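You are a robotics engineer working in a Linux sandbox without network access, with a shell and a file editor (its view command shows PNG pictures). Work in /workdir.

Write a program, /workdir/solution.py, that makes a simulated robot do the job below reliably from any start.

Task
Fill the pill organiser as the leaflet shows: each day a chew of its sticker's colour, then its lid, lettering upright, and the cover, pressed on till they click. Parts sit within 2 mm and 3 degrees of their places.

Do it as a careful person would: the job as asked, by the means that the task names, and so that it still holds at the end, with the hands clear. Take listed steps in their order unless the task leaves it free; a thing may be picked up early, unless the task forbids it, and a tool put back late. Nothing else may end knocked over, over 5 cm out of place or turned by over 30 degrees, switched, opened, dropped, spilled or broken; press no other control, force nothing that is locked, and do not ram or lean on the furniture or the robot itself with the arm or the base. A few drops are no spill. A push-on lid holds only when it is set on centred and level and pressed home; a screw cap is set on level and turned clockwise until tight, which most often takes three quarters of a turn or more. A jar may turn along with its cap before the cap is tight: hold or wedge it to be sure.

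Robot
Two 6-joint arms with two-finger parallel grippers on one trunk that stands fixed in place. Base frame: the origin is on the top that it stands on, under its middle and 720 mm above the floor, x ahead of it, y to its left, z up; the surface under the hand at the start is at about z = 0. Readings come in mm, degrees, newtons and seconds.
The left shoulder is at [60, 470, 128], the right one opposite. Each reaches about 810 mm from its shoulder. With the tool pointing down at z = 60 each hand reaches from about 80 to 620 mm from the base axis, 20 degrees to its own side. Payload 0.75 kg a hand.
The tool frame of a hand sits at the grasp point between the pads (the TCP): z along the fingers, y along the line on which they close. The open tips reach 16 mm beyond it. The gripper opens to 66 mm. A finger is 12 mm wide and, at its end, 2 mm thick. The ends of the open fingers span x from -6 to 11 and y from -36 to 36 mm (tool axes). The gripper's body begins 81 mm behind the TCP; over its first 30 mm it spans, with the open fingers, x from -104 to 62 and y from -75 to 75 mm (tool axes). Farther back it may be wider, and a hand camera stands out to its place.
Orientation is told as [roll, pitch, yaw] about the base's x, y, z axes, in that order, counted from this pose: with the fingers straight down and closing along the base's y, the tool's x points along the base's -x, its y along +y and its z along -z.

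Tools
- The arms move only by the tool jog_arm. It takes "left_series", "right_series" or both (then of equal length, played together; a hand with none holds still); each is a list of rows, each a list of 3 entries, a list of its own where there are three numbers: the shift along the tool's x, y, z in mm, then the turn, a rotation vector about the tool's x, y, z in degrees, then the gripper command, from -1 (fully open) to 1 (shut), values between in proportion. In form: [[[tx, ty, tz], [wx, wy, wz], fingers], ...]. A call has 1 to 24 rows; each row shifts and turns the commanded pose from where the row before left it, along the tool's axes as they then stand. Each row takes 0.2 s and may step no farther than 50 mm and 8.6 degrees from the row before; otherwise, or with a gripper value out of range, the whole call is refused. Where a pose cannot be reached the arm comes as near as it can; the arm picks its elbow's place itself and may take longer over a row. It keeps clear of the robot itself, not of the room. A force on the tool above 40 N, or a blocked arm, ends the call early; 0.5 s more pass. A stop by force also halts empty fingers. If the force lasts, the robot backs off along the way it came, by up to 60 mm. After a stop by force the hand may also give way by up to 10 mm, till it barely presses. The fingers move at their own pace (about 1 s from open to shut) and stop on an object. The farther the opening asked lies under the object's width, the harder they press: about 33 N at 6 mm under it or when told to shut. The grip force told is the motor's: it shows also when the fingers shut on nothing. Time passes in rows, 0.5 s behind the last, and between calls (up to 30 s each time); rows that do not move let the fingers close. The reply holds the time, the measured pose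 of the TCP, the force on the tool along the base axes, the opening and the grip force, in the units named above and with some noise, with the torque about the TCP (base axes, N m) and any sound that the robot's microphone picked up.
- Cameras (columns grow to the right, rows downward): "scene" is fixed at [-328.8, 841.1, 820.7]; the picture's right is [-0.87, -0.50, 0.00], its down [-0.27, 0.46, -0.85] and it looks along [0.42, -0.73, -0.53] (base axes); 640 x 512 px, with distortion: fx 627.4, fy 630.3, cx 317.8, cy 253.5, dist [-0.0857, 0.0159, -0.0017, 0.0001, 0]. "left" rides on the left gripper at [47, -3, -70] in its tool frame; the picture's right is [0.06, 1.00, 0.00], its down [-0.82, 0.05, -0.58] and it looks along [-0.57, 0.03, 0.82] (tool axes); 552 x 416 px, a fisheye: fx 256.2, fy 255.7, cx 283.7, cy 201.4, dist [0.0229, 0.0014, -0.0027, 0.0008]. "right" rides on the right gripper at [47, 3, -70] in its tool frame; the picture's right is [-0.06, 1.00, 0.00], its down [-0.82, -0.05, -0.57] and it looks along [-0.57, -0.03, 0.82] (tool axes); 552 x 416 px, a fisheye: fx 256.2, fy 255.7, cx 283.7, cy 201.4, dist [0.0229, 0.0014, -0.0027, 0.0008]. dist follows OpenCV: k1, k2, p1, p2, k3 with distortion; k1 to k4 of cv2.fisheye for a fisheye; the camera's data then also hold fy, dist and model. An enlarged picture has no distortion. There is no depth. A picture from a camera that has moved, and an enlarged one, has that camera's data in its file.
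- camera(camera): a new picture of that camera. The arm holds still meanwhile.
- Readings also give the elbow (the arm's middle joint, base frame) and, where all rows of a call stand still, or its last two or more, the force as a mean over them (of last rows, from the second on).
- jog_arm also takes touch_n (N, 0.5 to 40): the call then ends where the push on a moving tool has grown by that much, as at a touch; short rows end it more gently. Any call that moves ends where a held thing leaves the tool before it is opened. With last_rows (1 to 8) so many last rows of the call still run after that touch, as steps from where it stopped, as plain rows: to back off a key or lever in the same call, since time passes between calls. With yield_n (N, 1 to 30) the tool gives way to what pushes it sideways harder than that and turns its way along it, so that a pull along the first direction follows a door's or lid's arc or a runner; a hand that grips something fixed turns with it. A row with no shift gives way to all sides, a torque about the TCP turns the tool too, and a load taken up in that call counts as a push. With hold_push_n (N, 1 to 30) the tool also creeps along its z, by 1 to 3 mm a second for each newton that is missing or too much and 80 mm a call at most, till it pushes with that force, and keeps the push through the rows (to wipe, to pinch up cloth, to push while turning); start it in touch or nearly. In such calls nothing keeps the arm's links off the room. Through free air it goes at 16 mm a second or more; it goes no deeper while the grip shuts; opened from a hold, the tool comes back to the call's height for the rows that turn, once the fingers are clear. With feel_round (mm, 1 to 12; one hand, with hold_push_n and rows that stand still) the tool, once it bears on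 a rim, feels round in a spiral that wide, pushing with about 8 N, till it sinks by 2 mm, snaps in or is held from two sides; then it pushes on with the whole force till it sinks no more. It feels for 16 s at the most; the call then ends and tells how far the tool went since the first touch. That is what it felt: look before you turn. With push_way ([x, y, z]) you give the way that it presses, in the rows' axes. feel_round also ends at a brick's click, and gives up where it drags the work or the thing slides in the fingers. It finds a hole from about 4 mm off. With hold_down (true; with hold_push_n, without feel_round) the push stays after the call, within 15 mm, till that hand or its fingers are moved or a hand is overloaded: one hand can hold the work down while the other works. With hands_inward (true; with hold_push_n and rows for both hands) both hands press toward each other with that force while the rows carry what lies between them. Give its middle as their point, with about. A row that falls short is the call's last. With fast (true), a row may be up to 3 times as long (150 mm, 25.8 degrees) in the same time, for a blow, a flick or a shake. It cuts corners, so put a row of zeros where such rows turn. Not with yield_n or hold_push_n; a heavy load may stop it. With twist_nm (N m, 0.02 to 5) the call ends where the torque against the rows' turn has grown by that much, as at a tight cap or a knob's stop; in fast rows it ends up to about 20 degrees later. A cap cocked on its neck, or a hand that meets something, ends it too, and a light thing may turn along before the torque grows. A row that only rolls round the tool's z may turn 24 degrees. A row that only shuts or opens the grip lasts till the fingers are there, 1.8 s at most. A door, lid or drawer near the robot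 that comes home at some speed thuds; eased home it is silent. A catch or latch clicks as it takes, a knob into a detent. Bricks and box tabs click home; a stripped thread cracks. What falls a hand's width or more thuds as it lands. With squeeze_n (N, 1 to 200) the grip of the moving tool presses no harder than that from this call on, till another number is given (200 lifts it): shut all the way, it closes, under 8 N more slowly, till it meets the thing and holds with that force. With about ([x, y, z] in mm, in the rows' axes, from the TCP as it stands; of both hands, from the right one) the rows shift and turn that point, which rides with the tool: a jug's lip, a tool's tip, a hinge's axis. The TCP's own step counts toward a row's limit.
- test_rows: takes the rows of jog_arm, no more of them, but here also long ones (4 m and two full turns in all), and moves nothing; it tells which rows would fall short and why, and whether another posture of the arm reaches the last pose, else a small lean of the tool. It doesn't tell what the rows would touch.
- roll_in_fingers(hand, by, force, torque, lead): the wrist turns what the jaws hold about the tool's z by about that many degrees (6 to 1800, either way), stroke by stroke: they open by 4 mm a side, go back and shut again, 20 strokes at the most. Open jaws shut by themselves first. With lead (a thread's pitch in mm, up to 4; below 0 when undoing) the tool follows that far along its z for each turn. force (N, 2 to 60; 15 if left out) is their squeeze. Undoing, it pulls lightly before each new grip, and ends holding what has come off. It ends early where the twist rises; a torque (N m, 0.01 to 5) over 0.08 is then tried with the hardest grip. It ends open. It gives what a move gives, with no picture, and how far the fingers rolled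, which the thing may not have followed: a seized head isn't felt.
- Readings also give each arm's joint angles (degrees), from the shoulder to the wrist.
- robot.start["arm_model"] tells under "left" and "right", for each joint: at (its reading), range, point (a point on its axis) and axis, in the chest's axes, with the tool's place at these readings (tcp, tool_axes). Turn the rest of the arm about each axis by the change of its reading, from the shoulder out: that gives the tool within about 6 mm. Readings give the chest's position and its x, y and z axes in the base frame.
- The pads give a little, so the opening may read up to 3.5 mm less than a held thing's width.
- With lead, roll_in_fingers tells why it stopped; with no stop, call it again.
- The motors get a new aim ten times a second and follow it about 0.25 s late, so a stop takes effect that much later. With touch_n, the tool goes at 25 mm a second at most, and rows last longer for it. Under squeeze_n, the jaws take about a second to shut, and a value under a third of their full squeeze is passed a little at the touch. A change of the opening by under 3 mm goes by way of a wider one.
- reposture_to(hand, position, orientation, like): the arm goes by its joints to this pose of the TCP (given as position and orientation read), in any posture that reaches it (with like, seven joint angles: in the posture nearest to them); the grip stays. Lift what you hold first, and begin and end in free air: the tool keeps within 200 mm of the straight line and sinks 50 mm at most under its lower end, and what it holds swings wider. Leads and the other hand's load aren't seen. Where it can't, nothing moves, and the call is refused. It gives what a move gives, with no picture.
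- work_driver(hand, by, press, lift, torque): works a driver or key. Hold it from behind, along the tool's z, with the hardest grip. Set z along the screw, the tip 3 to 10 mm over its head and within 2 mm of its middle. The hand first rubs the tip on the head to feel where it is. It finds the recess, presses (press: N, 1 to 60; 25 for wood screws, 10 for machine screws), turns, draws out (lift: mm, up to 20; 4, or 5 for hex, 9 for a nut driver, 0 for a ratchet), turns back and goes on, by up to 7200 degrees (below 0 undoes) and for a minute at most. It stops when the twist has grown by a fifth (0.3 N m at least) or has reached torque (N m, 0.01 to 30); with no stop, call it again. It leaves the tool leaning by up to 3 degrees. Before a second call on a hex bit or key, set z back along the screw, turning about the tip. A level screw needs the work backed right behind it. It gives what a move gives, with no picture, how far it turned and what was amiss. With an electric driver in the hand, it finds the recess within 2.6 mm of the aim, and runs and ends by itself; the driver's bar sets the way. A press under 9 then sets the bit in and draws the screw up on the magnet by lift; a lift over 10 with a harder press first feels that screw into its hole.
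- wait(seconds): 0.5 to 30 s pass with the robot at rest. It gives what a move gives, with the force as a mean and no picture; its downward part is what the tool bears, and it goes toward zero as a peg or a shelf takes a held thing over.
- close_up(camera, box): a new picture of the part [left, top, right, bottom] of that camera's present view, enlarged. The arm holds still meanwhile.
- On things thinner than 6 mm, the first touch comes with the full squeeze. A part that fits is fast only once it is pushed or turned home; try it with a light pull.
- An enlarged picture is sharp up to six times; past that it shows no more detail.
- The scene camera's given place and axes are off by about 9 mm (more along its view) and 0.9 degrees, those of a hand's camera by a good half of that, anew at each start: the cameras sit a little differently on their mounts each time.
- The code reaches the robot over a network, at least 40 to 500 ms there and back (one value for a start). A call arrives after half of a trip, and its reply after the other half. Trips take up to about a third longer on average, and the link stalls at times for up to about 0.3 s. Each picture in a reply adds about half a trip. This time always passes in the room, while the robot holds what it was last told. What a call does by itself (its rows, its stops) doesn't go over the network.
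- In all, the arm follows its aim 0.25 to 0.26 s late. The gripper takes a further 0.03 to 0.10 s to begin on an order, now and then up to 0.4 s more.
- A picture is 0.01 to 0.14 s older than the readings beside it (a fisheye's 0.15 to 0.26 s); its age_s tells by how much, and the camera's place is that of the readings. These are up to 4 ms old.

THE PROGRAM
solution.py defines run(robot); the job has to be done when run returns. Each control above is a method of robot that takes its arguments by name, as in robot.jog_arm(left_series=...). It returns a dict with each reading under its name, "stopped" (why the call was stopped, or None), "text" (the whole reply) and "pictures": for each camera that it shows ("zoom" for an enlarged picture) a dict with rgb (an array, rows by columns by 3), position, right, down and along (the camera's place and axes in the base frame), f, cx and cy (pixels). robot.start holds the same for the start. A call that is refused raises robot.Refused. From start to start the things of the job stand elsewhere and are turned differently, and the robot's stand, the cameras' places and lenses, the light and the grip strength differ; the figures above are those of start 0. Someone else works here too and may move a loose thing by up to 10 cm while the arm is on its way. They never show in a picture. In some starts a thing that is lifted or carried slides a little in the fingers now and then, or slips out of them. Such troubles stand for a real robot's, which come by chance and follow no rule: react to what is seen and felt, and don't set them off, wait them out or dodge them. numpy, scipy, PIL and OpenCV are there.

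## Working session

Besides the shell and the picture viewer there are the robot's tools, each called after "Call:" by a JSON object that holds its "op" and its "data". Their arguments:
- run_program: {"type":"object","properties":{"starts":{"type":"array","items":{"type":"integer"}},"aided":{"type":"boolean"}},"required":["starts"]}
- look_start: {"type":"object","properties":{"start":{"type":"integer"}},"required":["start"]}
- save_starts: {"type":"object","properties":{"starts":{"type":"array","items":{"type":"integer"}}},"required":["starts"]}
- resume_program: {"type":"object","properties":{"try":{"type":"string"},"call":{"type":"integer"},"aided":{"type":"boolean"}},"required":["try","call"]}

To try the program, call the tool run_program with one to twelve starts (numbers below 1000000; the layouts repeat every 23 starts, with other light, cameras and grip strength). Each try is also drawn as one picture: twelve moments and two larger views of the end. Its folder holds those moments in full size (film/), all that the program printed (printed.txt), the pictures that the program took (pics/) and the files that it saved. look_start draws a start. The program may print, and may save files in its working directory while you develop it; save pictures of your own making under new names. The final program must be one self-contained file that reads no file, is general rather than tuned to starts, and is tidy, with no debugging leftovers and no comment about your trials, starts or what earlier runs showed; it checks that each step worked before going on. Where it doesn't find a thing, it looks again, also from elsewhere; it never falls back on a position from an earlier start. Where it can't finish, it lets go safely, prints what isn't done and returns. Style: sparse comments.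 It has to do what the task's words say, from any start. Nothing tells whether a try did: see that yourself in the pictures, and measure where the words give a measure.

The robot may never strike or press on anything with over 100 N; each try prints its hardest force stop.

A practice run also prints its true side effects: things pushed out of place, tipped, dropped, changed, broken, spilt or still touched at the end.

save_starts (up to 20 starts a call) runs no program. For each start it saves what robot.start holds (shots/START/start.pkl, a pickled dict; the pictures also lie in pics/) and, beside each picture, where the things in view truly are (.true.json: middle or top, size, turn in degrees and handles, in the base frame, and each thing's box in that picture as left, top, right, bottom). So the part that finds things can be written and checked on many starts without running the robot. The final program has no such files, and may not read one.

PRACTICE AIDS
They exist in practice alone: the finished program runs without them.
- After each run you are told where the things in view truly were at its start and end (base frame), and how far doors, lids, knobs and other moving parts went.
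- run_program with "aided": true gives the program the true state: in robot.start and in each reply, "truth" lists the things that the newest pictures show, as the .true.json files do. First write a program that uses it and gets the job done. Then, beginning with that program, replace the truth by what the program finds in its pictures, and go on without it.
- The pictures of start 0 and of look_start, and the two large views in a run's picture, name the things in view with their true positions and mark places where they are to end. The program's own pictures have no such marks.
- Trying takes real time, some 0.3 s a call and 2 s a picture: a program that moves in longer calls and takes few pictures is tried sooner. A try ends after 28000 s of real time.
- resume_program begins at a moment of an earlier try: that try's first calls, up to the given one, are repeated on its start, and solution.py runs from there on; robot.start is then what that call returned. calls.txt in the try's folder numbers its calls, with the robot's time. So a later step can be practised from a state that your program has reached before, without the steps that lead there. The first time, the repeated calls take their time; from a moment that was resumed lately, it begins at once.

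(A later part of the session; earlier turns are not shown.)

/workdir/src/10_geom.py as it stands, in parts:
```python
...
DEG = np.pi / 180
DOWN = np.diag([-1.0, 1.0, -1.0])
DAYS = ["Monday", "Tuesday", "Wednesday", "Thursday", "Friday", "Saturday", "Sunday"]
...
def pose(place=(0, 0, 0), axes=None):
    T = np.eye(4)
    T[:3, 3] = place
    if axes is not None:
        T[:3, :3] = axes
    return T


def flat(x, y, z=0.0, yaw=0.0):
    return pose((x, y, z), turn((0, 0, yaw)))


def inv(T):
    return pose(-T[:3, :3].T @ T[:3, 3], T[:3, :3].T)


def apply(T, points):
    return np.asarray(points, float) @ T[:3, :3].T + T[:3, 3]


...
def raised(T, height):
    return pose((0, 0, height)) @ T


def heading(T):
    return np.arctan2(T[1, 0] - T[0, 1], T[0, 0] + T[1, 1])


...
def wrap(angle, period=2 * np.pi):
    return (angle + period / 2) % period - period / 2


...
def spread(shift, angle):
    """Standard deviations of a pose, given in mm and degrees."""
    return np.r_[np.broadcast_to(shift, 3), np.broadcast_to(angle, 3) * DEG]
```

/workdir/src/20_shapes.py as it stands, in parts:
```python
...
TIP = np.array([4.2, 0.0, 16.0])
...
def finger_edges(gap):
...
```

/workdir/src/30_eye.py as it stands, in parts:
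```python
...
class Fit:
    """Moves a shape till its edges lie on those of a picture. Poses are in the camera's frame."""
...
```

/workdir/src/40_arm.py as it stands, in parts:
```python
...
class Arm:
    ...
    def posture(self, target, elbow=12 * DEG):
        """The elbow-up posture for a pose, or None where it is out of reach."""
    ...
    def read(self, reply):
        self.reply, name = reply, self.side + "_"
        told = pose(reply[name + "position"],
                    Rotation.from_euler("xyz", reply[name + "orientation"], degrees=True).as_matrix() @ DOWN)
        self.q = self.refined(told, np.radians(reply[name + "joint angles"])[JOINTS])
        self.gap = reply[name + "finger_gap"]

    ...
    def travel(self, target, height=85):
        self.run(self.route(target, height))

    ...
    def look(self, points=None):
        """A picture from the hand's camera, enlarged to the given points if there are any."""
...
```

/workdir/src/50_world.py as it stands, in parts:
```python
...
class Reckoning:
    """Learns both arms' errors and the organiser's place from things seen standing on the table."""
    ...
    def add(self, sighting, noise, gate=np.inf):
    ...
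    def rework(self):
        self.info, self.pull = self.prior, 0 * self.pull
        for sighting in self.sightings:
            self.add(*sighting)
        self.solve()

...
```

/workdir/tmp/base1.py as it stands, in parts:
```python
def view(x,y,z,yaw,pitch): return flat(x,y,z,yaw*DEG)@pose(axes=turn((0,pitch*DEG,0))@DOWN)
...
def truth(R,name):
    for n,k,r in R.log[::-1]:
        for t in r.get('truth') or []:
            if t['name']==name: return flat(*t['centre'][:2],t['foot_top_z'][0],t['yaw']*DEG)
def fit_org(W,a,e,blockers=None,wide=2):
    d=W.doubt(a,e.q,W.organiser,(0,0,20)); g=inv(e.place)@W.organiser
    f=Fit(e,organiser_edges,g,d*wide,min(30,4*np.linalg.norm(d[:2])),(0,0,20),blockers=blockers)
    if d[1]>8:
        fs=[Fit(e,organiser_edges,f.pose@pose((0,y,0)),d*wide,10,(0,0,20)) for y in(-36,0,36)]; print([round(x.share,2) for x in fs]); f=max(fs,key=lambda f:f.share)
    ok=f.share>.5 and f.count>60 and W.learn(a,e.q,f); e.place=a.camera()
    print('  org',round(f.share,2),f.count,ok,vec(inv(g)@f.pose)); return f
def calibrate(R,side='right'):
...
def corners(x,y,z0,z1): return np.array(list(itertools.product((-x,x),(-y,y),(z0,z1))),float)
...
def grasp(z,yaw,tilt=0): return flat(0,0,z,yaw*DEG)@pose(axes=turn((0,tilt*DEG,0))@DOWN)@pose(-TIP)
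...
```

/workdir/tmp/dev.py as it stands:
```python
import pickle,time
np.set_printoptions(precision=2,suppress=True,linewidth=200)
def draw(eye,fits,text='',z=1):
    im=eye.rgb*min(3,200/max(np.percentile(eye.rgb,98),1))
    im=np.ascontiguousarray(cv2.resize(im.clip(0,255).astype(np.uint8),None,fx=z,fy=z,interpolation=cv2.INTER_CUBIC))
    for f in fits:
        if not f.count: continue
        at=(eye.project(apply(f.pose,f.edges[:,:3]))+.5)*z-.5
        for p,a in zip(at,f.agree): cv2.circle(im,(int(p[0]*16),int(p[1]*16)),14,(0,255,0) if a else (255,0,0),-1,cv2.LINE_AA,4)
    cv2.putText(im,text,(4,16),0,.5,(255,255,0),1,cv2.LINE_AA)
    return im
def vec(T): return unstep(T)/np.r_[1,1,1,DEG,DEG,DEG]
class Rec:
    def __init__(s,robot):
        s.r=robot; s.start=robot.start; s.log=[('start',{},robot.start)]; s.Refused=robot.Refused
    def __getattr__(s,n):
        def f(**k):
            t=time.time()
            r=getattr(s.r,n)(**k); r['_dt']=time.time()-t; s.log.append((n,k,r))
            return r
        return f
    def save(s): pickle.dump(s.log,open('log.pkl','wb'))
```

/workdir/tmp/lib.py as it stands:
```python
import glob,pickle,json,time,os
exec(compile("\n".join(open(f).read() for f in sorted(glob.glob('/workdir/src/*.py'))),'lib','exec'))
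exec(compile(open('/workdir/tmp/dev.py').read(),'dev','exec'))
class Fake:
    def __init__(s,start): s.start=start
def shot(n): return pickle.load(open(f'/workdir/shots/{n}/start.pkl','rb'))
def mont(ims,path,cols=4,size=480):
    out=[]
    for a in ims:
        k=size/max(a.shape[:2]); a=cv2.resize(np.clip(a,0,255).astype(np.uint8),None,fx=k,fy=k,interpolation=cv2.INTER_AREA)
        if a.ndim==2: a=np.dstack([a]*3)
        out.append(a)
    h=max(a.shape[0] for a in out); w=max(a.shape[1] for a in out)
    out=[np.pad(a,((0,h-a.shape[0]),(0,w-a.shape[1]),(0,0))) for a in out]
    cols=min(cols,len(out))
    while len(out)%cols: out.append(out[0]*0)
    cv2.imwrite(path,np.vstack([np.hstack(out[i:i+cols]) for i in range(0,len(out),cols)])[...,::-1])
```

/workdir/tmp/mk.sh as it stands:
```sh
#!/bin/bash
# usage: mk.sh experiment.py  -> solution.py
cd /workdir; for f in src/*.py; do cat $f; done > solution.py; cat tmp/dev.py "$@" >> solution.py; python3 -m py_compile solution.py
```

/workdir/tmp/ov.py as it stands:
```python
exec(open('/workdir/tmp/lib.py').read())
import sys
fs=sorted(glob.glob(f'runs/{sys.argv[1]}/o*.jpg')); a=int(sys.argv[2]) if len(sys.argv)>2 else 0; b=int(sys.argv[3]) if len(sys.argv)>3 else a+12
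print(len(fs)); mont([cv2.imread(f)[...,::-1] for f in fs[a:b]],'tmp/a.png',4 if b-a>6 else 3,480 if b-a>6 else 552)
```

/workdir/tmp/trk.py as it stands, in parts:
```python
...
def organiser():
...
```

```bash
cd /workdir; r=$(ls runs | tail -1); cut -c1-330 runs/$r/printed.txt | sed -n 12,70p; python3 tmp/ov.py $r 0 16
```

```text
Friday [ 354.41 -338.18    0.      0.      0.     74.35]
  part 0.67 99 [ 0.63 -3.62  3.9   0.06  0.01  0.03] [13.58 81.93 89.35] [52.51 66.77 65.19]
  settle [-0.64  0.43 -0.31  0.1  -0.37 -0.12] -> [-0.64  0.43 -0.31  0.1  -0.37 -0.12] 0.8 calls 0
  part 0.77 106 [-0.03 -0.03 -0.52 -0.01 -0.1  -0.03] [ 21.19 100.3  109.38] [67.13 84.36 81.93]
  settle [ 0.99 -0.33 -1.05 -0.    0.2  -0.2 ] -> [ 0.41 -0.48 -0.44  0.29  0.77  0.  ] 0.74 calls 8
   grip F [-0.1, -0.6, 0.2] gap 47.3 12.9 None {} []
  moved in grip [-0.31 -0.02  0.11 -0.   -0.1  -0.3 ]
  held 0.72 86 [ 0.08  0.34 -0.11 -2.23  0.3   0.46] [0.09 0.04 0.11 0.4  0.33 0.16]
  org 0.59 183 True [ 1.54 -0.72 -0.04  0.13  0.24 -0.08]
  part on seat [-2.19 -0.39 14.15 -1.58  0.06  0.18]
  settle [ 0.38  0.09  1.26 -0.11 -0.14  0.55] -> [ 0.43  0.01  0.44  0.2  -0.27  0.25] 0.53 calls 8
  held 0.73 85 [ 0.04 -0.04  0.04 -0.21  0.07  0.02] [0.09 0.04 0.11 0.39 0.32 0.15]
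  org 0.57 157 True [ 0.67 -0.28 -0.05  0.17  0.09 -0.01]
  part on seat [ 0.04 -0.23  7.02  0.1   0.27 -0.11]
  settle [ 0.05  0.24  0.47  0.1  -0.26  0.12] -> [ 0.05  0.24  0.47  0.1  -0.26  0.12] 0.35 calls 0
[0.15 0.63 0.3  0.17 0.16 0.24]
   push 0 [ 0.08  0.2   7.04  0.13  0.35 -0.18] F [-1.1, -0.4, 2.7] gap 47.3 12.9 None {} []
   push 1 [-0.9   0.86  6.34  0.24  0.55 -0.18] F [-1.0, -1.0, 2.2] gap 47.3 12.3 None {} []
   push 2 [-0.62  0.85  5.02  0.24  0.36 -0.18] F [-0.8, -1.2, 2.6] gap 47.3 12.2 None {} []
   push 3 [-1.06  1.1   3.61  0.33  0.45 -0.18] F [0.2, 0.6, 3.3] gap 47.3 12.8 None {} []
   push 4 [-1.06  1.2   3.11  0.33  0.45 -0.19] F [1.5, 0.7, 4.5] gap 47.3 12.8 None {} []
  held 0.74 86 [ 0.03 -0.01  0.02 -0.05 -0.02  0.02] [0.1  0.05 0.12 0.41 0.34 0.16]
  org 0.74 204 True [ 1.29 -0.22  0.21  0.13  0.06  0.09]
  part on seat [-1.21  0.19  2.86  0.31  0.46 -0.21]
  truth [([331.0, -126.0, 38.0], -90.0, 2), ([319.0, -90.0, 20.0], -90.0, 0)]
   feel [-1.03  1.86  0.27  0.54  0.85 -0.41] 65.3 F [1.1, 1.1, 2.1] gap 47.4 12.6 stopped in row 3 (right hand): it sank and bears again, or is held from two sides; the commanded pose is now the measured one {'heard': 'snap'} ['the right tool went since the first touch: [0.0, 0.1, -2.2]', 'heard: snap', 'stopped in row 3 (right
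  held 0.71 91 [ 0.4  -0.46  1.37 -2.02 -0.69  0.08] [0.1  0.04 0.12 0.39 0.33 0.17]
  org 0.69 197 True [ 1.1   0.14  0.12  0.14 -0.    0.05]
  part on seat [-0.86 -0.11  1.3  -1.5   0.1  -0.24]
  truth [([331.0, -126.0, 37.0], -90.0, 0), ([319.0, -90.0, 20.0], -90.0, 0)]
   open F [0.1, 0.7, 0.5] gap 58.5 0.1 None {} []
  truth [([329.0, -126.0, 37.0], -90.0, 0), ([317.0, -90.0, 20.0], -90.0, 0)]
Saturday [ 261.46 -508.75    0.      0.      0.     51.35]
  part 0.67 98 [-0.91 -3.85  3.27 -0.   -0.05 -0.22] [ 26.73  61.16 139.15] [69.63 89.11 87.78]
  settle [ 0.81 -0.04  0.53 -0.01 -0.2  -0.06] -> [ 0.81 -0.04  0.53 -0.01 -0.2  -0.06] 0.86 calls 0
  part 0.79 109 [ 0.15  0.43 -0.55 -0.03 -0.11  0.04] [18.19 42.83 98.74] [61.36 78.62 77.26]
  settle [ 1.53  0.32 -1.65 -0.1   0.06 -0.09] -> [-0.29 -0.31  0.23  0.39  0.02 -0.19] 0.48 calls 1
   grip F [2.3, -0.6, 0.5] gap 47.3 12.7 None {} []
  moved in grip [-0.52  0.03  0.1   0.01  0.    0.4 ]
  held 0.77 93 [ 0.12  0.27 -3.   -1.47 -1.36  0.78] [0.1  0.06 0.19 0.4  0.5  0.26]
  org 0.27 104 False [-0.34 -1.37 -0.89 -0.55  0.32  0.22]
  part on seat [-1.72  1.66 12.45 -0.58 -1.3   0.91]
  settle [-0.3  -0.16  0.6  -0.19 -0.29  0.42] -> [-0.1  -0.22  0.5  -0.18 -0.3  -0.08] 0.38 calls 2
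  held 0.76 90 [-0.9   0.03 -1.12  1.06  1.75 -0.87] [0.1  0.04 0.13 0.4  0.39 0.22]
  org 0.39 121 False [ 0.31 -0.8  -0.56 -0.45  0.27  0.03]
  part on seat [-1.57  0.96  5.51  0.92  1.92 -0.57]
  settle [-0.3   0.31  2.02  0.91 -1.92  0.6 ] -> [-0.86 -0.17  0.62  0.65 -2.64 -0.26] 1.4 calls 8
[0.15 0.62 0.3  0.17 0.13 0.16]
   push 0 [-1.73  1.41  6.21  0.65  2.73  0.2 ] F [-1.0, -1.2, 0.5] gap 47.3 13.1 None {} []
   push 1 [-1.39  1.39  5.8   0.65  2.63  0.1 ] F [-3.1, -2.9, 2.5] gap 47.3 13.4 None {} []
   push 2 [-1.7   1.04  4.18  0.55  2.62 -0.1 ] F [-0.9, -1.1, 4.1] gap 47.3 13.0 None {} []
   push 3 [-1.66  1.35  3.36  0.55  2.52 -0.01] F [-1.2, -0.5, 6.5] gap 47.3 12.9 None {} []
   push 4 [-1.91  1.3   2.67  0.65  2.62 -0.01] F [-1.7, -1.7, 8.5] gap 47.3 12.8 None {} []
  held 0.75 91 [-0.88 -0.14  0.16 -0.24  1.57  0.31] [0.11 0.05 0.12 0.39 0.53 0.18]
  org 0.33 107 False [ 1.44 -0.22  0.97  0.39 -0.22 -0.1 ]
  part on seat [-2.91  0.45  2.22 -0.05  3.3   0.43]
  truth [([331.0, -162.0, 38.0], -90.0, 4), ([319.0, -90.0, 20.0], -90.0, 0)]
   feel [-4.56  1.19 -3.54  0.93  3.02  0.07] 110.7 F [0.5, 0.5, 1.8] gap 47.3 13.6 stopped in row 3 (right hand): it sank and bears again, or is held from two sides; the commanded pose is now the measured one {'heard': 'snap'} ['the right tool went since the first touch: [-0.4, 2.3, -6.0]', 'heard: snap', 'stopped in row 3 (rig
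  held 0.69 84 [ 0.46 -0.27  4.72 -1.51 -0.72  0.56] [0.2  0.07 0.15 0.51 0.86 0.3 ]
21
```

View /workdir/tmp/a.png

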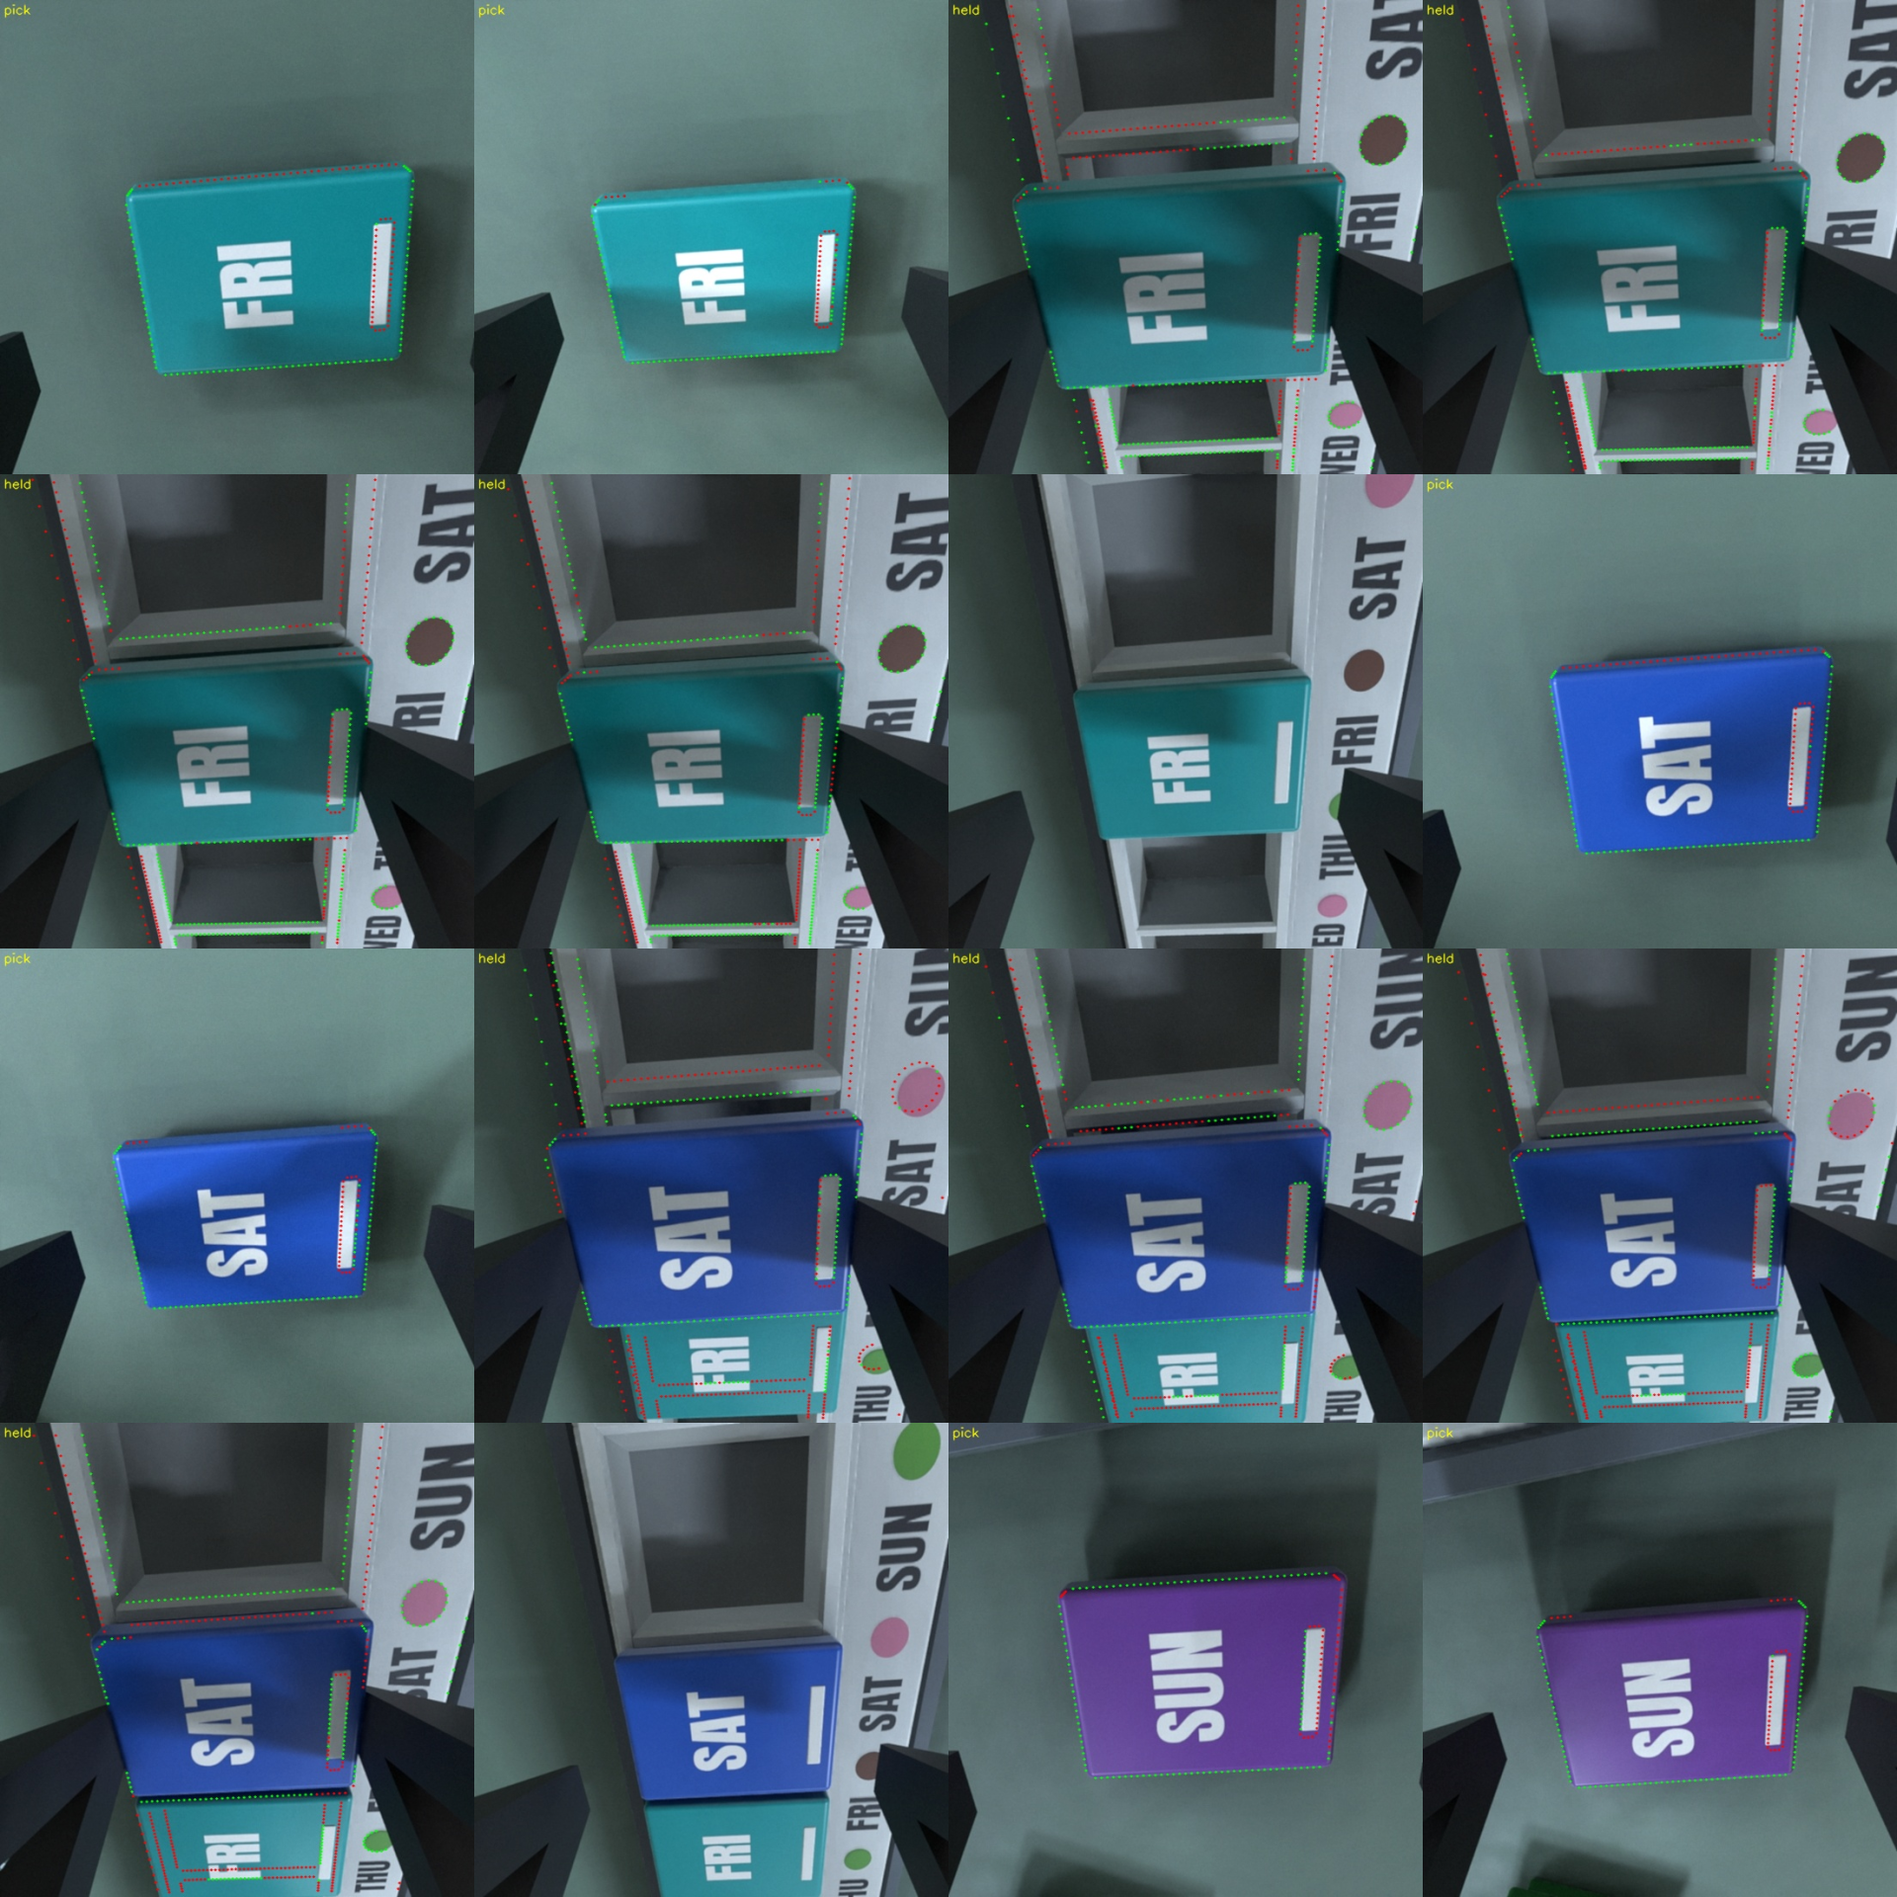

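```bash
cd /workdir && cat > tmp/e3.py <<'E'
V={'right':[(330,-100,200,0,10),(400,-200,250,90,10),(300,-120,150,160,0),(200,-130,250,90,15),(150,-330,270,90,10),(440,-400,270,0,10),(250,-470,270,0,10)],
'left':[(290,20,190,-10,10),(370,120,240,-90,10),(270,10,150,-160,0),(170,130,260,-90,15),(200,330,270,-90,10),(400,280,270,-20,10)]}
HOME={'left':view(300,400,250,0,0),'right':view(300,-450,250,0,0)}
def run(robot):
    R=Rec(robot); arms={s:Arm(R,s) for s in('left','right')}; o=truth(R,'pill organiser'); rng=np.random.default_rng(int(abs(robot.start['left_position'][0])*10))
    W=Reckoning(list(arms.values()),flat(*o[:2,3]))
    try:
        arms['right'].travel(HOME['right'],200)
        for side in('left','right'):
            a=arms[side]
            e=a.lens; f=max([Fit(e,lambda _:finger_edges(66),inv(a.mount)@pose((0,0,dz)),spread(5,.2),9,TIP) for dz in(-8,0,8)],key=lambda f:f.share); a.mount=inv(f.pose)
            for k,v in enumerate(V[side]):
                a.travel(view(*v),130); e=a.look(); R.log[-1][2]['tag']='survey'
                if k<4: fit_org(W,a,e)
            if side=='left': a.travel(HOME['left'],200)
        W.rework(); shift=W.organiser@inv(flat(*o[:2,3])); a=arms['right']
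        for name in list(rng.permutation([d.lower()+' lid' for d in DAYS])[:2])+['organiser cover','chews']:
            if name=='chews': continue
            P=shift@truth(R,name)
            Gs=[P@grasp(8 if 'lid' in name else 14,y+(90 if 'cover' in name else 0),t) for t in(0,15,-15,30,-30) for y in(0,180)]
            Gs=[G for G in Gs if a.posture(raised(G,35)) is not None and 130<G[0,3]<500 and G[0,0]<.8 and G[2,2]<-.8 and G[:2,2]@(G[:2,3]-a.shoulder[:2])>-20]
            if not Gs: continue
            for h in((110,35) if 'cover' in name else (35,)):
                try: a.travel(raised(Gs[0],h))
                except Trouble as t: print(t); continue
                a.look(); R.log[-1][2]['tag']=name
                a.look(apply(P,corners(34,40,0,14) if 'lid' in name else corners(140,40,0,25))); R.log[-1][2]['tag']=name
        a.travel(HOME['right'],200); a=arms['left']; done=set()
        for t in R.log[-2][2].get('truth',[])+[t for n,k,r in R.log for t in r.get('truth',[])]:
            if 'chew' not in t['name'] or t['name'] in done: continue
            P=shift@flat(*t['centre'][:2],0,t['yaw']*DEG)
            if not(P[0,3]>130 and P[1,3]<250): continue
            G=min([P@grasp(9,y) for y in(0,90,180,270)],key=lambda G:abs(wrap(heading(G@pose(axes=DOWN))+70*DEG)))
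            if a.posture(raised(G,35)) is None: continue
            done.add(t['name']); a.travel(raised(G,35)); a.look(); R.log[-1][2]['tag']=t['name']; a.look(apply(P,corners(25,25,0,14))); R.log[-1][2]['tag']=t['name']
    finally: R.save()
E
sed -i "s/    print('  org',round/    if not QUIET: print('  org',round/; s/; print(\[round(x.share,2) for x in fs\])//; s/^N=\[0\];/QUIET=False; N=[0];/" tmp/base1.py; echo "QUIET=True" >> tmp/e3.py; tmp/mk.sh tmp/base1.py tmp/e3.py
```

```text
(no output)
```

Call:
{"op": "run_program", "data": {"starts": [1,2,3,4,7,8,12,21], "aided": true}}

```text
start 1: the program ran to its end; ended at 109 s after 51 calls; force stops 0; side effects: none; picture: runs/013_start1/film.png
truly, at the start (base frame, mm): calcium chew middle [414.0, 141.0, 7.0], turned 129.0 degrees; iron chew middle [479.0, 79.0, 7.0], turned -35.0 degrees; calcium chew middle [250.0, 106.0, 7.0], turned 116.0 degrees; zinc chew middle [328.0, 137.0, 7.0], turned -13.0 degrees; iron chew middle [298.0, 89.0, 7.0], turned 137.0 degrees; calcium chew middle [164.0, 64.0, 7.0], turned -97.0 degrees; zinc chew middle [284.0, 249.0, 7.0], turned -161.0 degrees; monday lid middle [516.0, -401.0, 8.0], turned 30.0 degrees; tuesday lid middle [203.0, -277.0, 8.0], turned 90.0 degrees; wednesday lid middle [403.0, -488.0, 8.0], turned -127.0 degrees; thursday lid middle [366.0, -322.0, 8.0], turned 23.0 degrees; friday lid middle [122.0, -92.0, 8.0], turned -55.0 degrees; saturday lid middle [264.0, -370.0, 8.0], turned -128.0 degrees; sunday lid middle [187.0, -446.0, 8.0], turned -122.0 degrees; organiser cover middle [463.0, -138.0, 13.0], turned -82.0 degrees; pill organiser middle [318.0, -90.0, 20.0], turned -90.0 degrees
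truly, at the end (base frame, mm): calcium chew middle [414.0, 141.0, 7.0], turned 129.0 degrees; iron chew middle [479.0, 79.0, 7.0], turned -35.0 degrees; calcium chew middle [250.0, 106.0, 7.0], turned 116.0 degrees; zinc chew middle [328.0, 137.0, 7.0], turned -13.0 degrees; iron chew middle [298.0, 89.0, 7.0], turned 137.0 degrees; calcium chew middle [164.0, 64.0, 7.0], turned -97.0 degrees; zinc chew middle [284.0, 249.0, 7.0], turned -161.0 degrees; monday lid middle [516.0, -401.0, 8.0], turned 30.0 degrees; tuesday lid middle [203.0, -277.0, 8.0], turned 90.0 degrees; wednesday lid middle [403.0, -488.0, 8.0], turned -127.0 degrees; thursday lid middle [366.0, -322.0, 8.0], turned 23.0 degrees; friday lid middle [122.0, -92.0, 8.0], turned -55.0 degrees; saturday lid middle [264.0, -370.0, 8.0], turned -128.0 degrees; sunday lid middle [187.0, -446.0, 8.0], turned -122.0 degrees; organiser cover middle [463.0, -138.0, 13.0], turned -82.0 degrees; pill organiser middle [318.0, -90.0, 20.0], turned -90.0 degrees

start 2: the program ran to its end; ended at 77 s after 47 calls; force stops 0; side effects: none; picture: runs/013_start2/film.png
truly, at the start (base frame, mm): calcium chew middle [246.0, 137.0, 7.0], turned -3.0 degrees; iron chew middle [294.0, 158.0, 7.0], turned -96.0 degrees; calcium chew middle [308.0, 197.0, 7.0], turned 26.0 degrees; zinc chew middle [339.0, 330.0, 7.0], turned 6.0 degrees; iron chew middle [236.0, -122.0, 7.0], turned -12.0 degrees; calcium chew middle [514.0, -149.0, 7.0], turned -178.0 degrees; zinc chew middle [185.0, 18.0, 7.0], turned -40.0 degrees; monday lid middle [366.0, -299.0, 8.0], turned 111.0 degrees; tuesday lid middle [402.0, -482.0, 8.0], turned 71.0 degrees; wednesday lid middle [455.0, -291.0, 8.0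], turned -171.0 degrees; thursday lid middle [352.0, -406.0, 8.0], turned -37.0 degrees; saturday lid middle [186.0, -157.0, 8.0], turned -91.0 degrees; organiser cover middle [426.0, -88.0, 13.0], turned -91.0 degrees; pill organiser middle [318.0, -40.0, 20.0], turned -90.0 degrees; price ticket middle [230.0, 354.0, 29.0], turned -90.0 degrees; leaflet middle [660.0, -123.0, 133.0], turned -90.0 degrees
truly, at the end (base frame, mm): calcium chew middle [246.0, 137.0, 7.0], turned -3.0 degrees; iron chew middle [294.0, 158.0, 7.0], turned -96.0 degrees; calcium chew middle [308.0, 197.0, 7.0], turned 26.0 degrees; zinc chew middle [339.0, 330.0, 7.0], turned 6.0 degrees; iron chew middle [236.0, -122.0, 7.0], turned -12.0 degrees; calcium chew middle [514.0, -149.0, 7.0], turned -178.0 degrees; zinc chew middle [185.0, 18.0, 7.0], turned -40.0 degrees; monday lid middle [366.0, -299.0, 8.0], turned 111.0 degrees; tuesday lid middle [402.0, -482.0, 8.0], turned 71.0 degrees; wednesday lid middle [455.0, -291.0, 8.0], turned -171.0 degrees; thursday lid middle [352.0, -406.0, 8.0], turned -37.0 degrees; friday lid middle [120.0, -287.0, 8.0], turned -180.0 degrees; saturday lid middle [186.0, -157.0, 8.0], turned -91.0 degrees; sunday lid middle [90.0, -170.0, 8.0], turned -12.0 degrees; organiser cover middle [426.0, -88.0, 13.0], turned -91.0 degrees; pill organiser middle [318.0, -40.0, 20.0], turned -90.0 degrees

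start 3: the program ran to its end; ended at 102 s after 50 calls; force stops 0; side effects: none; picture: runs/013_start3/film.png
truly, at the start (base frame, mm): calcium chew middle [474.0, 76.0, 7.0], turned -106.0 degrees; iron chew middle [278.0, 166.0, 7.0], turned 156.0 degrees; calcium chew middle [282.0, 105.0, 7.0], turned 42.0 degrees; zinc chew middle [195.0, 193.0, 7.0], turned 18.0 degrees; iron chew middle [118.0, 1.0, 7.0], turned 18.0 degrees; calcium chew middle [504.0, 22.0, 7.0], turned -105.0 degrees; zinc chew middle [208.0, -129.0, 7.0], turned 134.0 degrees; monday lid middle [287.0, -445.0, 8.0], turned 38.0 degrees; tuesday lid middle [278.0, -355.0, 8.0], turned 165.0 degrees; wednesday lid middle [153.0, -63.0, 8.0], turned 161.0 degrees; thursday lid middle [376.0, -288.0, 8.0], turned 21.0 degrees; friday lid middle [382.0, -420.0, 8.0], turned -81.0 degrees; saturday lid middle [518.0, -270.0, 8.0], turned -88.0 degrees; sunday lid middle [195.0, -190.0, 8.0], turned -145.0 degrees; organiser cover middle [433.0, -96.0, 13.0], turned -95.0 degrees; pill organiser middle [318.0, -90.0, 20.0], turned -90.0 degrees
truly, at the end (base frame, mm): calcium chew middle [474.0, 76.0, 7.0], turned -106.0 degrees; iron chew middle [278.0, 166.0, 7.0], turned 156.0 degrees; calcium chew middle [282.0, 105.0, 7.0], turned 42.0 degrees; zinc chew middle [195.0, 193.0, 7.0], turned 18.0 degrees; iron chew middle [118.0, 1.0, 7.0], turned 18.0 degrees; calcium chew middle [504.0, 22.0, 7.0], turned -105.0 degrees; zinc chew middle [208.0, -129.0, 7.0], turned 134.0 degrees; monday lid middle [287.0, -445.0, 8.0], turned 38.0 degrees; tuesday lid middle [278.0, -355.0, 8.0], turned 165.0 degrees; wednesday lid middle [153.0, -63.0, 8.0], turned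 161.0 degrees; thursday lid middle [376.0, -288.0, 8.0], turned 21.0 degrees; friday lid middle [382.0, -420.0, 8.0], turned -81.0 degrees; saturday lid middle [518.0, -270.0, 8.0], turned -88.0 degrees; sunday lid middle [195.0, -190.0, 8.0], turned -145.0 degrees; organiser cover middle [433.0, -96.0, 13.0], turned -95.0 degrees; price ticket middle [230.0, 304.0, 29.0], turned -90.0 degrees

start 4: the program ran to its end; ended at 88 s after 50 calls; force stops 0; side effects: none; picture: runs/013_start4/film.png
truly, at the start (base frame, mm): calcium chew middle [514.0, -114.0, 7.0], turned 87.0 degrees; iron chew middle [329.0, 243.0, 7.0], turned 84.0 degrees; calcium chew middle [133.0, 218.0, 7.0], turned 46.0 degrees; zinc chew middle [98.0, 8.0, 7.0], turned 39.0 degrees; iron chew middle [516.0, 91.0, 7.0], turned 157.0 degrees; calcium chew middle [362.0, 113.0, 7.0], turned -111.0 degrees; zinc chew middle [373.0, 232.0, 7.0], turned 35.0 degrees; monday lid middle [313.0, -415.0, 8.0], turned 71.0 degrees; tuesday lid middle [57.0, -342.0, 8.0], turned -156.0 degrees; wednesday lid middle [464.0, -286.0, 8.0], turned 86.0 degrees; thursday lid middle [427.0, -473.0, 8.0], turned 118.0 degrees; friday lid middle [210.0, -48.0, 8.0], turned -156.0 degrees; saturday lid middle [345.0, -299.0, 8.0], turned -173.0 degrees; sunday lid middle [191.0, -310.0, 8.0], turned -132.0 degrees; organiser cover middle [435.0, -68.0, 13.0], turned -84.0 degrees; pill organiser middle [318.0, -90.0, 20.0], turned -90.0 degrees
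truly, at the end (base frame, mm): calcium chew middle [514.0, -114.0, 7.0], turned 87.0 degrees; iron chew middle [329.0, 243.0, 7.0], turned 84.0 degrees; calcium chew middle [133.0, 218.0, 7.0], turned 46.0 degrees; zinc chew middle [98.0, 8.0, 7.0], turned 39.0 degrees; iron chew middle [516.0, 91.0, 7.0], turned 157.0 degrees; calcium chew middle [362.0, 113.0, 7.0], turned -111.0 degrees; zinc chew middle [373.0, 232.0, 7.0], turned 35.0 degrees; monday lid middle [313.0, -415.0, 8.0], turned 71.0 degrees; tuesday lid middle [57.0, -342.0, 8.0], turned -156.0 degrees; wednesday lid middle [464.0, -286.0, 8.0], turned 86.0 degrees; thursday lid middle [427.0, -473.0, 8.0], turned 118.0 degrees; friday lid middle [210.0, -48.0, 8.0], turned -156.0 degrees; saturday lid middle [345.0, -299.0, 8.0], turned -173.0 degrees; sunday lid middle [191.0, -310.0, 8.0], turned -132.0 degrees; organiser cover middle [435.0, -68.0, 13.0], turned -84.0 degrees; lane divider middle [377.0, 371.0, 30.0], turned -90.0 degrees

start 7: the program crashed; ended at 0 s after 0 calls; force stops 0; side effects: none; picture: runs/013_start7/film.png
truly, at the start (base frame, mm): calcium chew middle [380.0, 68.0, 7.0], turned 1.0 degrees; iron chew middle [180.0, -50.0, 7.0], turned -69.0 degrees; calcium chew middle [259.0, 42.0, 7.0], turned 169.0 degrees; zinc chew middle [218.0, -41.0, 7.0], turned -96.0 degrees; iron chew middle [460.0, 56.0, 7.0], turned 36.0 degrees; calcium chew middle [196.0, -242.0, 7.0], turned 178.0 degrees; zinc chew middle [303.0, 27.0, 7.0], turned 180.0 degrees; monday lid middle [215.0, -408.0, 8.0], turned -22.0 degrees; tuesday lid middle [196.0, -140.0, 8.0], turned -168.0 degrees; wednesday lid middle [330.0, -399.0, 8.0], turned -47.0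 degrees; thursday lid middle [260.0, -510.0, 8.0], turned -113.0 degrees; friday lid middle [480.0, -511.0, 8.0], turned 43.0 degrees; saturday lid middle [130.0, -175.0, 8.0], turned -161.0 degrees; sunday lid middle [338.0, -521.0, 8.0], turned 56.0 degrees; organiser cover middle [416.0, -206.0, 13.0], turned -93.0 degrees; lane divider middle [377.0, 379.0, 30.0], turned -90.0 degrees
truly, at the end (base frame, mm): calcium chew middle [380.0, 68.0, 7.0], turned 1.0 degrees; iron chew middle [180.0, -50.0, 7.0], turned -69.0 degrees; calcium chew middle [259.0, 42.0, 7.0], turned 169.0 degrees; zinc chew middle [218.0, -41.0, 7.0], turned -96.0 degrees; iron chew middle [460.0, 56.0, 7.0], turned 36.0 degrees; calcium chew middle [196.0, -242.0, 7.0], turned 178.0 degrees; zinc chew middle [303.0, 27.0, 7.0], turned 180.0 degrees; monday lid middle [215.0, -408.0, 8.0], turned -22.0 degrees; tuesday lid middle [196.0, -140.0, 8.0], turned -168.0 degrees; wednesday lid middle [330.0, -399.0, 8.0], turned -47.0 degrees; thursday lid middle [260.0, -510.0, 8.0], turned -113.0 degrees; friday lid middle [480.0, -511.0, 8.0], turned 43.0 degrees; saturday lid middle [130.0, -175.0, 8.0], turned -161.0 degrees; sunday lid middle [338.0, -521.0, 8.0], turned 56.0 degrees; organiser cover middle [416.0, -206.0, 13.0], turned -93.0 degrees; lane divider middle [377.0, 379.0, 30.0], turned -90.0 degrees
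Traceback (most recent call last):
  File "solution.py", line 741, in run
    W=Reckoning(list(arms.values()),flat(*o[:2,3]))
                                          ~^^^^^^
TypeError: 'NoneType' object is not subscriptable

start 8: the program ran to its end; ended at 101 s after 50 calls; force stops 0; side effects: none; picture: runs/013_start8/film.png
truly, at the start (base frame, mm): calcium chew middle [230.0, -111.0, 7.0], turned -171.0 degrees; iron chew middle [312.0, 162.0, 7.0], turned 37.0 degrees; calcium chew middle [388.0, 117.0, 7.0], turned 177.0 degrees; zinc chew middle [367.0, 230.0, 7.0], turned 111.0 degrees; iron chew middle [278.0, 325.0, 7.0], turned -101.0 degrees; calcium chew middle [314.0, 276.0, 7.0], turned 58.0 degrees; zinc chew middle [505.0, 290.0, 7.0], turned -150.0 degrees; monday lid middle [126.0, -293.0, 8.0], turned -13.0 degrees; tuesday lid middle [476.0, -279.0, 8.0], turned 75.0 degrees; wednesday lid middle [369.0, -417.0, 8.0], turned -24.0 degrees; thursday lid middle [497.0, -208.0, 8.0], turned 139.0 degrees; friday lid middle [142.0, -160.0, 8.0], turned 8.0 degrees; saturday lid middle [258.0, -304.0, 8.0], turned 30.0 degrees; sunday lid middle [225.0, -161.0, 8.0], turned 4.0 degrees; organiser cover middle [469.0, 2.0, 13.0], turned -79.0 degrees; pill organiser middle [318.0, -40.0, 20.0], turned -90.0 degrees
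truly, at the end (base frame, mm): calcium chew middle [230.0, -111.0, 7.0], turned -171.0 degrees; iron chew middle [312.0, 162.0, 7.0], turned 37.0 degrees; calcium chew middle [388.0, 117.0, 7.0], turned 177.0 degrees; zinc chew middle [367.0, 230.0, 7.0], turned 111.0 degrees; iron chew middle [278.0, 325.0, 7.0], turned -101.0 degrees; calcium chew middle [314.0, 276.0, 7.0], turned 58.0 degrees; zinc chew middle [505.0, 290.0, 7.0], turned -150.0 degrees; monday lid middle [126.0, -293.0, 8.0], turned -13.0 degrees; tuesday lid middle [476.0, -279.0, 8.0], turned 75.0 degrees; wednesday lid middle [369.0, -417.0, 8.0], turned -24.0 degrees; thursday lid middle [497.0, -208.0, 8.0], turned 139.0 degrees; friday lid middle [142.0, -160.0, 8.0], turned 8.0 degrees; saturday lid middle [258.0, -304.0, 8.0], turned 30.0 degrees; sunday lid middle [225.0, -161.0, 8.0], turned 4.0 degrees; organiser cover middle [469.0, 2.0, 13.0], turned -79.0 degrees; lane divider middle [377.0, 421.0, 30.0], turned -90.0 degrees
the right arm does not reach

start 12: the program ran to its end; ended at 79 s after 50 calls; force stops 0; side effects: none; picture: runs/013_start12/film.png
truly, at the start (base frame, mm): calcium chew middle [485.0, -35.0, 7.0], turned -35.0 degrees; iron chew middle [231.0, -191.0, 7.0], turned -112.0 degrees; calcium chew middle [479.0, 150.0, 7.0], turned 156.0 degrees; zinc chew middle [259.0, 152.0, 7.0], turned 116.0 degrees; iron chew middle [392.0, 125.0, 7.0], turned 86.0 degrees; calcium chew middle [186.0, 159.0, 7.0], turned -52.0 degrees; zinc chew middle [178.0, -117.0, 7.0], turned -145.0 degrees; monday lid middle [354.0, -439.0, 8.0], turned 15.0 degrees; tuesday lid middle [193.0, -461.0, 8.0], turned -69.0 degrees; wednesday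 lid middle [48.0, -275.0, 8.0], turned -40.0 degrees; thursday lid middle [195.0, -369.0, 8.0], turned 37.0 degrees; friday lid middle [411.0, -392.0, 8.0], turned -1.0 degrees; saturday lid middle [395.0, -305.0, 8.0], turned -14.0 degrees; sunday lid middle [164.0, -258.0, 8.0], turned -28.0 degrees; organiser cover middle [424.0, -82.0, 13.0], turned -90.0 degrees; pill organiser middle [318.0, -90.0, 20.0], turned -90.0 degrees
truly, at the end (base frame, mm): calcium chew middle [485.0, -35.0, 7.0], turned -35.0 degrees; iron chew middle [231.0, -191.0, 7.0], turned -112.0 degrees; calcium chew middle [479.0, 150.0, 7.0], turned 156.0 degrees; zinc chew middle [259.0, 152.0, 7.0], turned 116.0 degrees; iron chew middle [392.0, 125.0, 7.0], turned 86.0 degrees; calcium chew middle [186.0, 159.0, 7.0], turned -52.0 degrees; zinc chew middle [178.0, -117.0, 7.0], turned -145.0 degrees; monday lid middle [354.0, -439.0, 8.0], turned 15.0 degrees; tuesday lid middle [193.0, -461.0, 8.0], turned -69.0 degrees; wednesday lid middle [48.0, -275.0, 8.0], turned -40.0 degrees; thursday lid middle [195.0, -369.0, 8.0], turned 37.0 degrees; friday lid middle [411.0, -392.0, 8.0], turned -1.0 degrees; saturday lid middle [395.0, -305.0, 8.0], turned -14.0 degrees; sunday lid middle [164.0, -258.0, 8.0], turned -28.0 degrees; organiser cover middle [424.0, -82.0, 13.0], turned -90.0 degrees; pill organiser middle [318.0, -90.0, 20.0], turned -90.0 degrees

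start 21: the program ran to its end; ended at 74 s after 47 calls; force stops 0; side effects: none; picture: runs/013_start21/film.png
truly, at the start (base frame, mm): calcium chew middle [30.0, 186.0, 7.0], turned 38.0 degrees; iron chew middle [164.0, 135.0, 7.0], turned 33.0 degrees; calcium chew middle [236.0, 182.0, 7.0], turned -70.0 degrees; zinc chew middle [368.0, 55.0, 7.0], turned -121.0 degrees; iron chew middle [222.0, 246.0, 7.0], turned 173.0 degrees; calcium chew middle [144.0, -59.0, 7.0], turned -116.0 degrees; zinc chew middle [200.0, 289.0, 7.0], turned -41.0 degrees; monday lid middle [328.0, -483.0, 8.0], turned 33.0 degrees; tuesday lid middle [531.0, -305.0, 8.0], turned -59.0 degrees; wednesday lid middle [318.0, -243.0, 8.0], turned -7.0 degrees; thursday lid middle [159.0, -120.0, 8.0], turned -133.0 degrees; friday lid middle [134.0, 71.0, 8.0], turned -69.0 degrees; saturday lid middle [195.0, -247.0, 8.0], turned -68.0 degrees; sunday lid middle [50.0, -290.0, 8.0], turned 99.0 degrees; organiser cover middle [414.0, -108.0, 13.0], turned -104.0 degrees; pill organiser middle [268.0, -40.0, 20.0], turned -90.0 degrees
truly, at the end (base frame, mm): calcium chew middle [30.0, 186.0, 7.0], turned 38.0 degrees; iron chew middle [164.0, 135.0, 7.0], turned 33.0 degrees; calcium chew middle [236.0, 182.0, 7.0], turned -70.0 degrees; zinc chew middle [368.0, 55.0, 7.0], turned -121.0 degrees; iron chew middle [222.0, 246.0, 7.0], turned 173.0 degrees; calcium chew middle [144.0, -59.0, 7.0], turned -116.0 degrees; zinc chew middle [200.0, 289.0, 7.0], turned -41.0 degrees; monday lid middle [328.0, -483.0, 8.0], turned 33.0 degrees; tuesday lid middle [531.0, -305.0, 8.0], turned -59.0 degrees; wednesday lid middle [318.0, -243.0, 8.0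], turned -7.0 degrees; thursday lid middle [159.0, -120.0, 8.0], turned -133.0 degrees; friday lid middle [134.0, 71.0, 8.0], turned -69.0 degrees; saturday lid middle [195.0, -247.0, 8.0], turned -68.0 degrees; sunday lid middle [50.0, -290.0, 8.0], turned 99.0 degrees; organiser cover middle [414.0, -108.0, 13.0], turned -104.0 degrees; pill organiser middle [268.0, -40.0, 20.0], turned -90.0 degrees
```

```bash
cd /workdir && cat > tmp/t6.py <<'E'
exec(open('/workdir/tmp/lib.py').read())
cov=[];ch=[]
for d in sorted(glob.glob('runs/013_*/log.pkl')):
    log=pickle.load(open(d,'rb')); k=0
    for n,_,r in log:
        t=r.get('tag','')
        if 'cover' in t:
            k+=1
            if k in(1,2,4): cov.append(list(r['pictures'].values())[0]['rgb'])
        if 'chew' in t and n=='close_up': ch.append(r['pictures']['zoom']['rgb'])
mont(cov,'tmp/a.png',6,330); mont(ch,'tmp/b.png',7,230)
E
python3 tmp/t6.py
```

```text
(no output)
```

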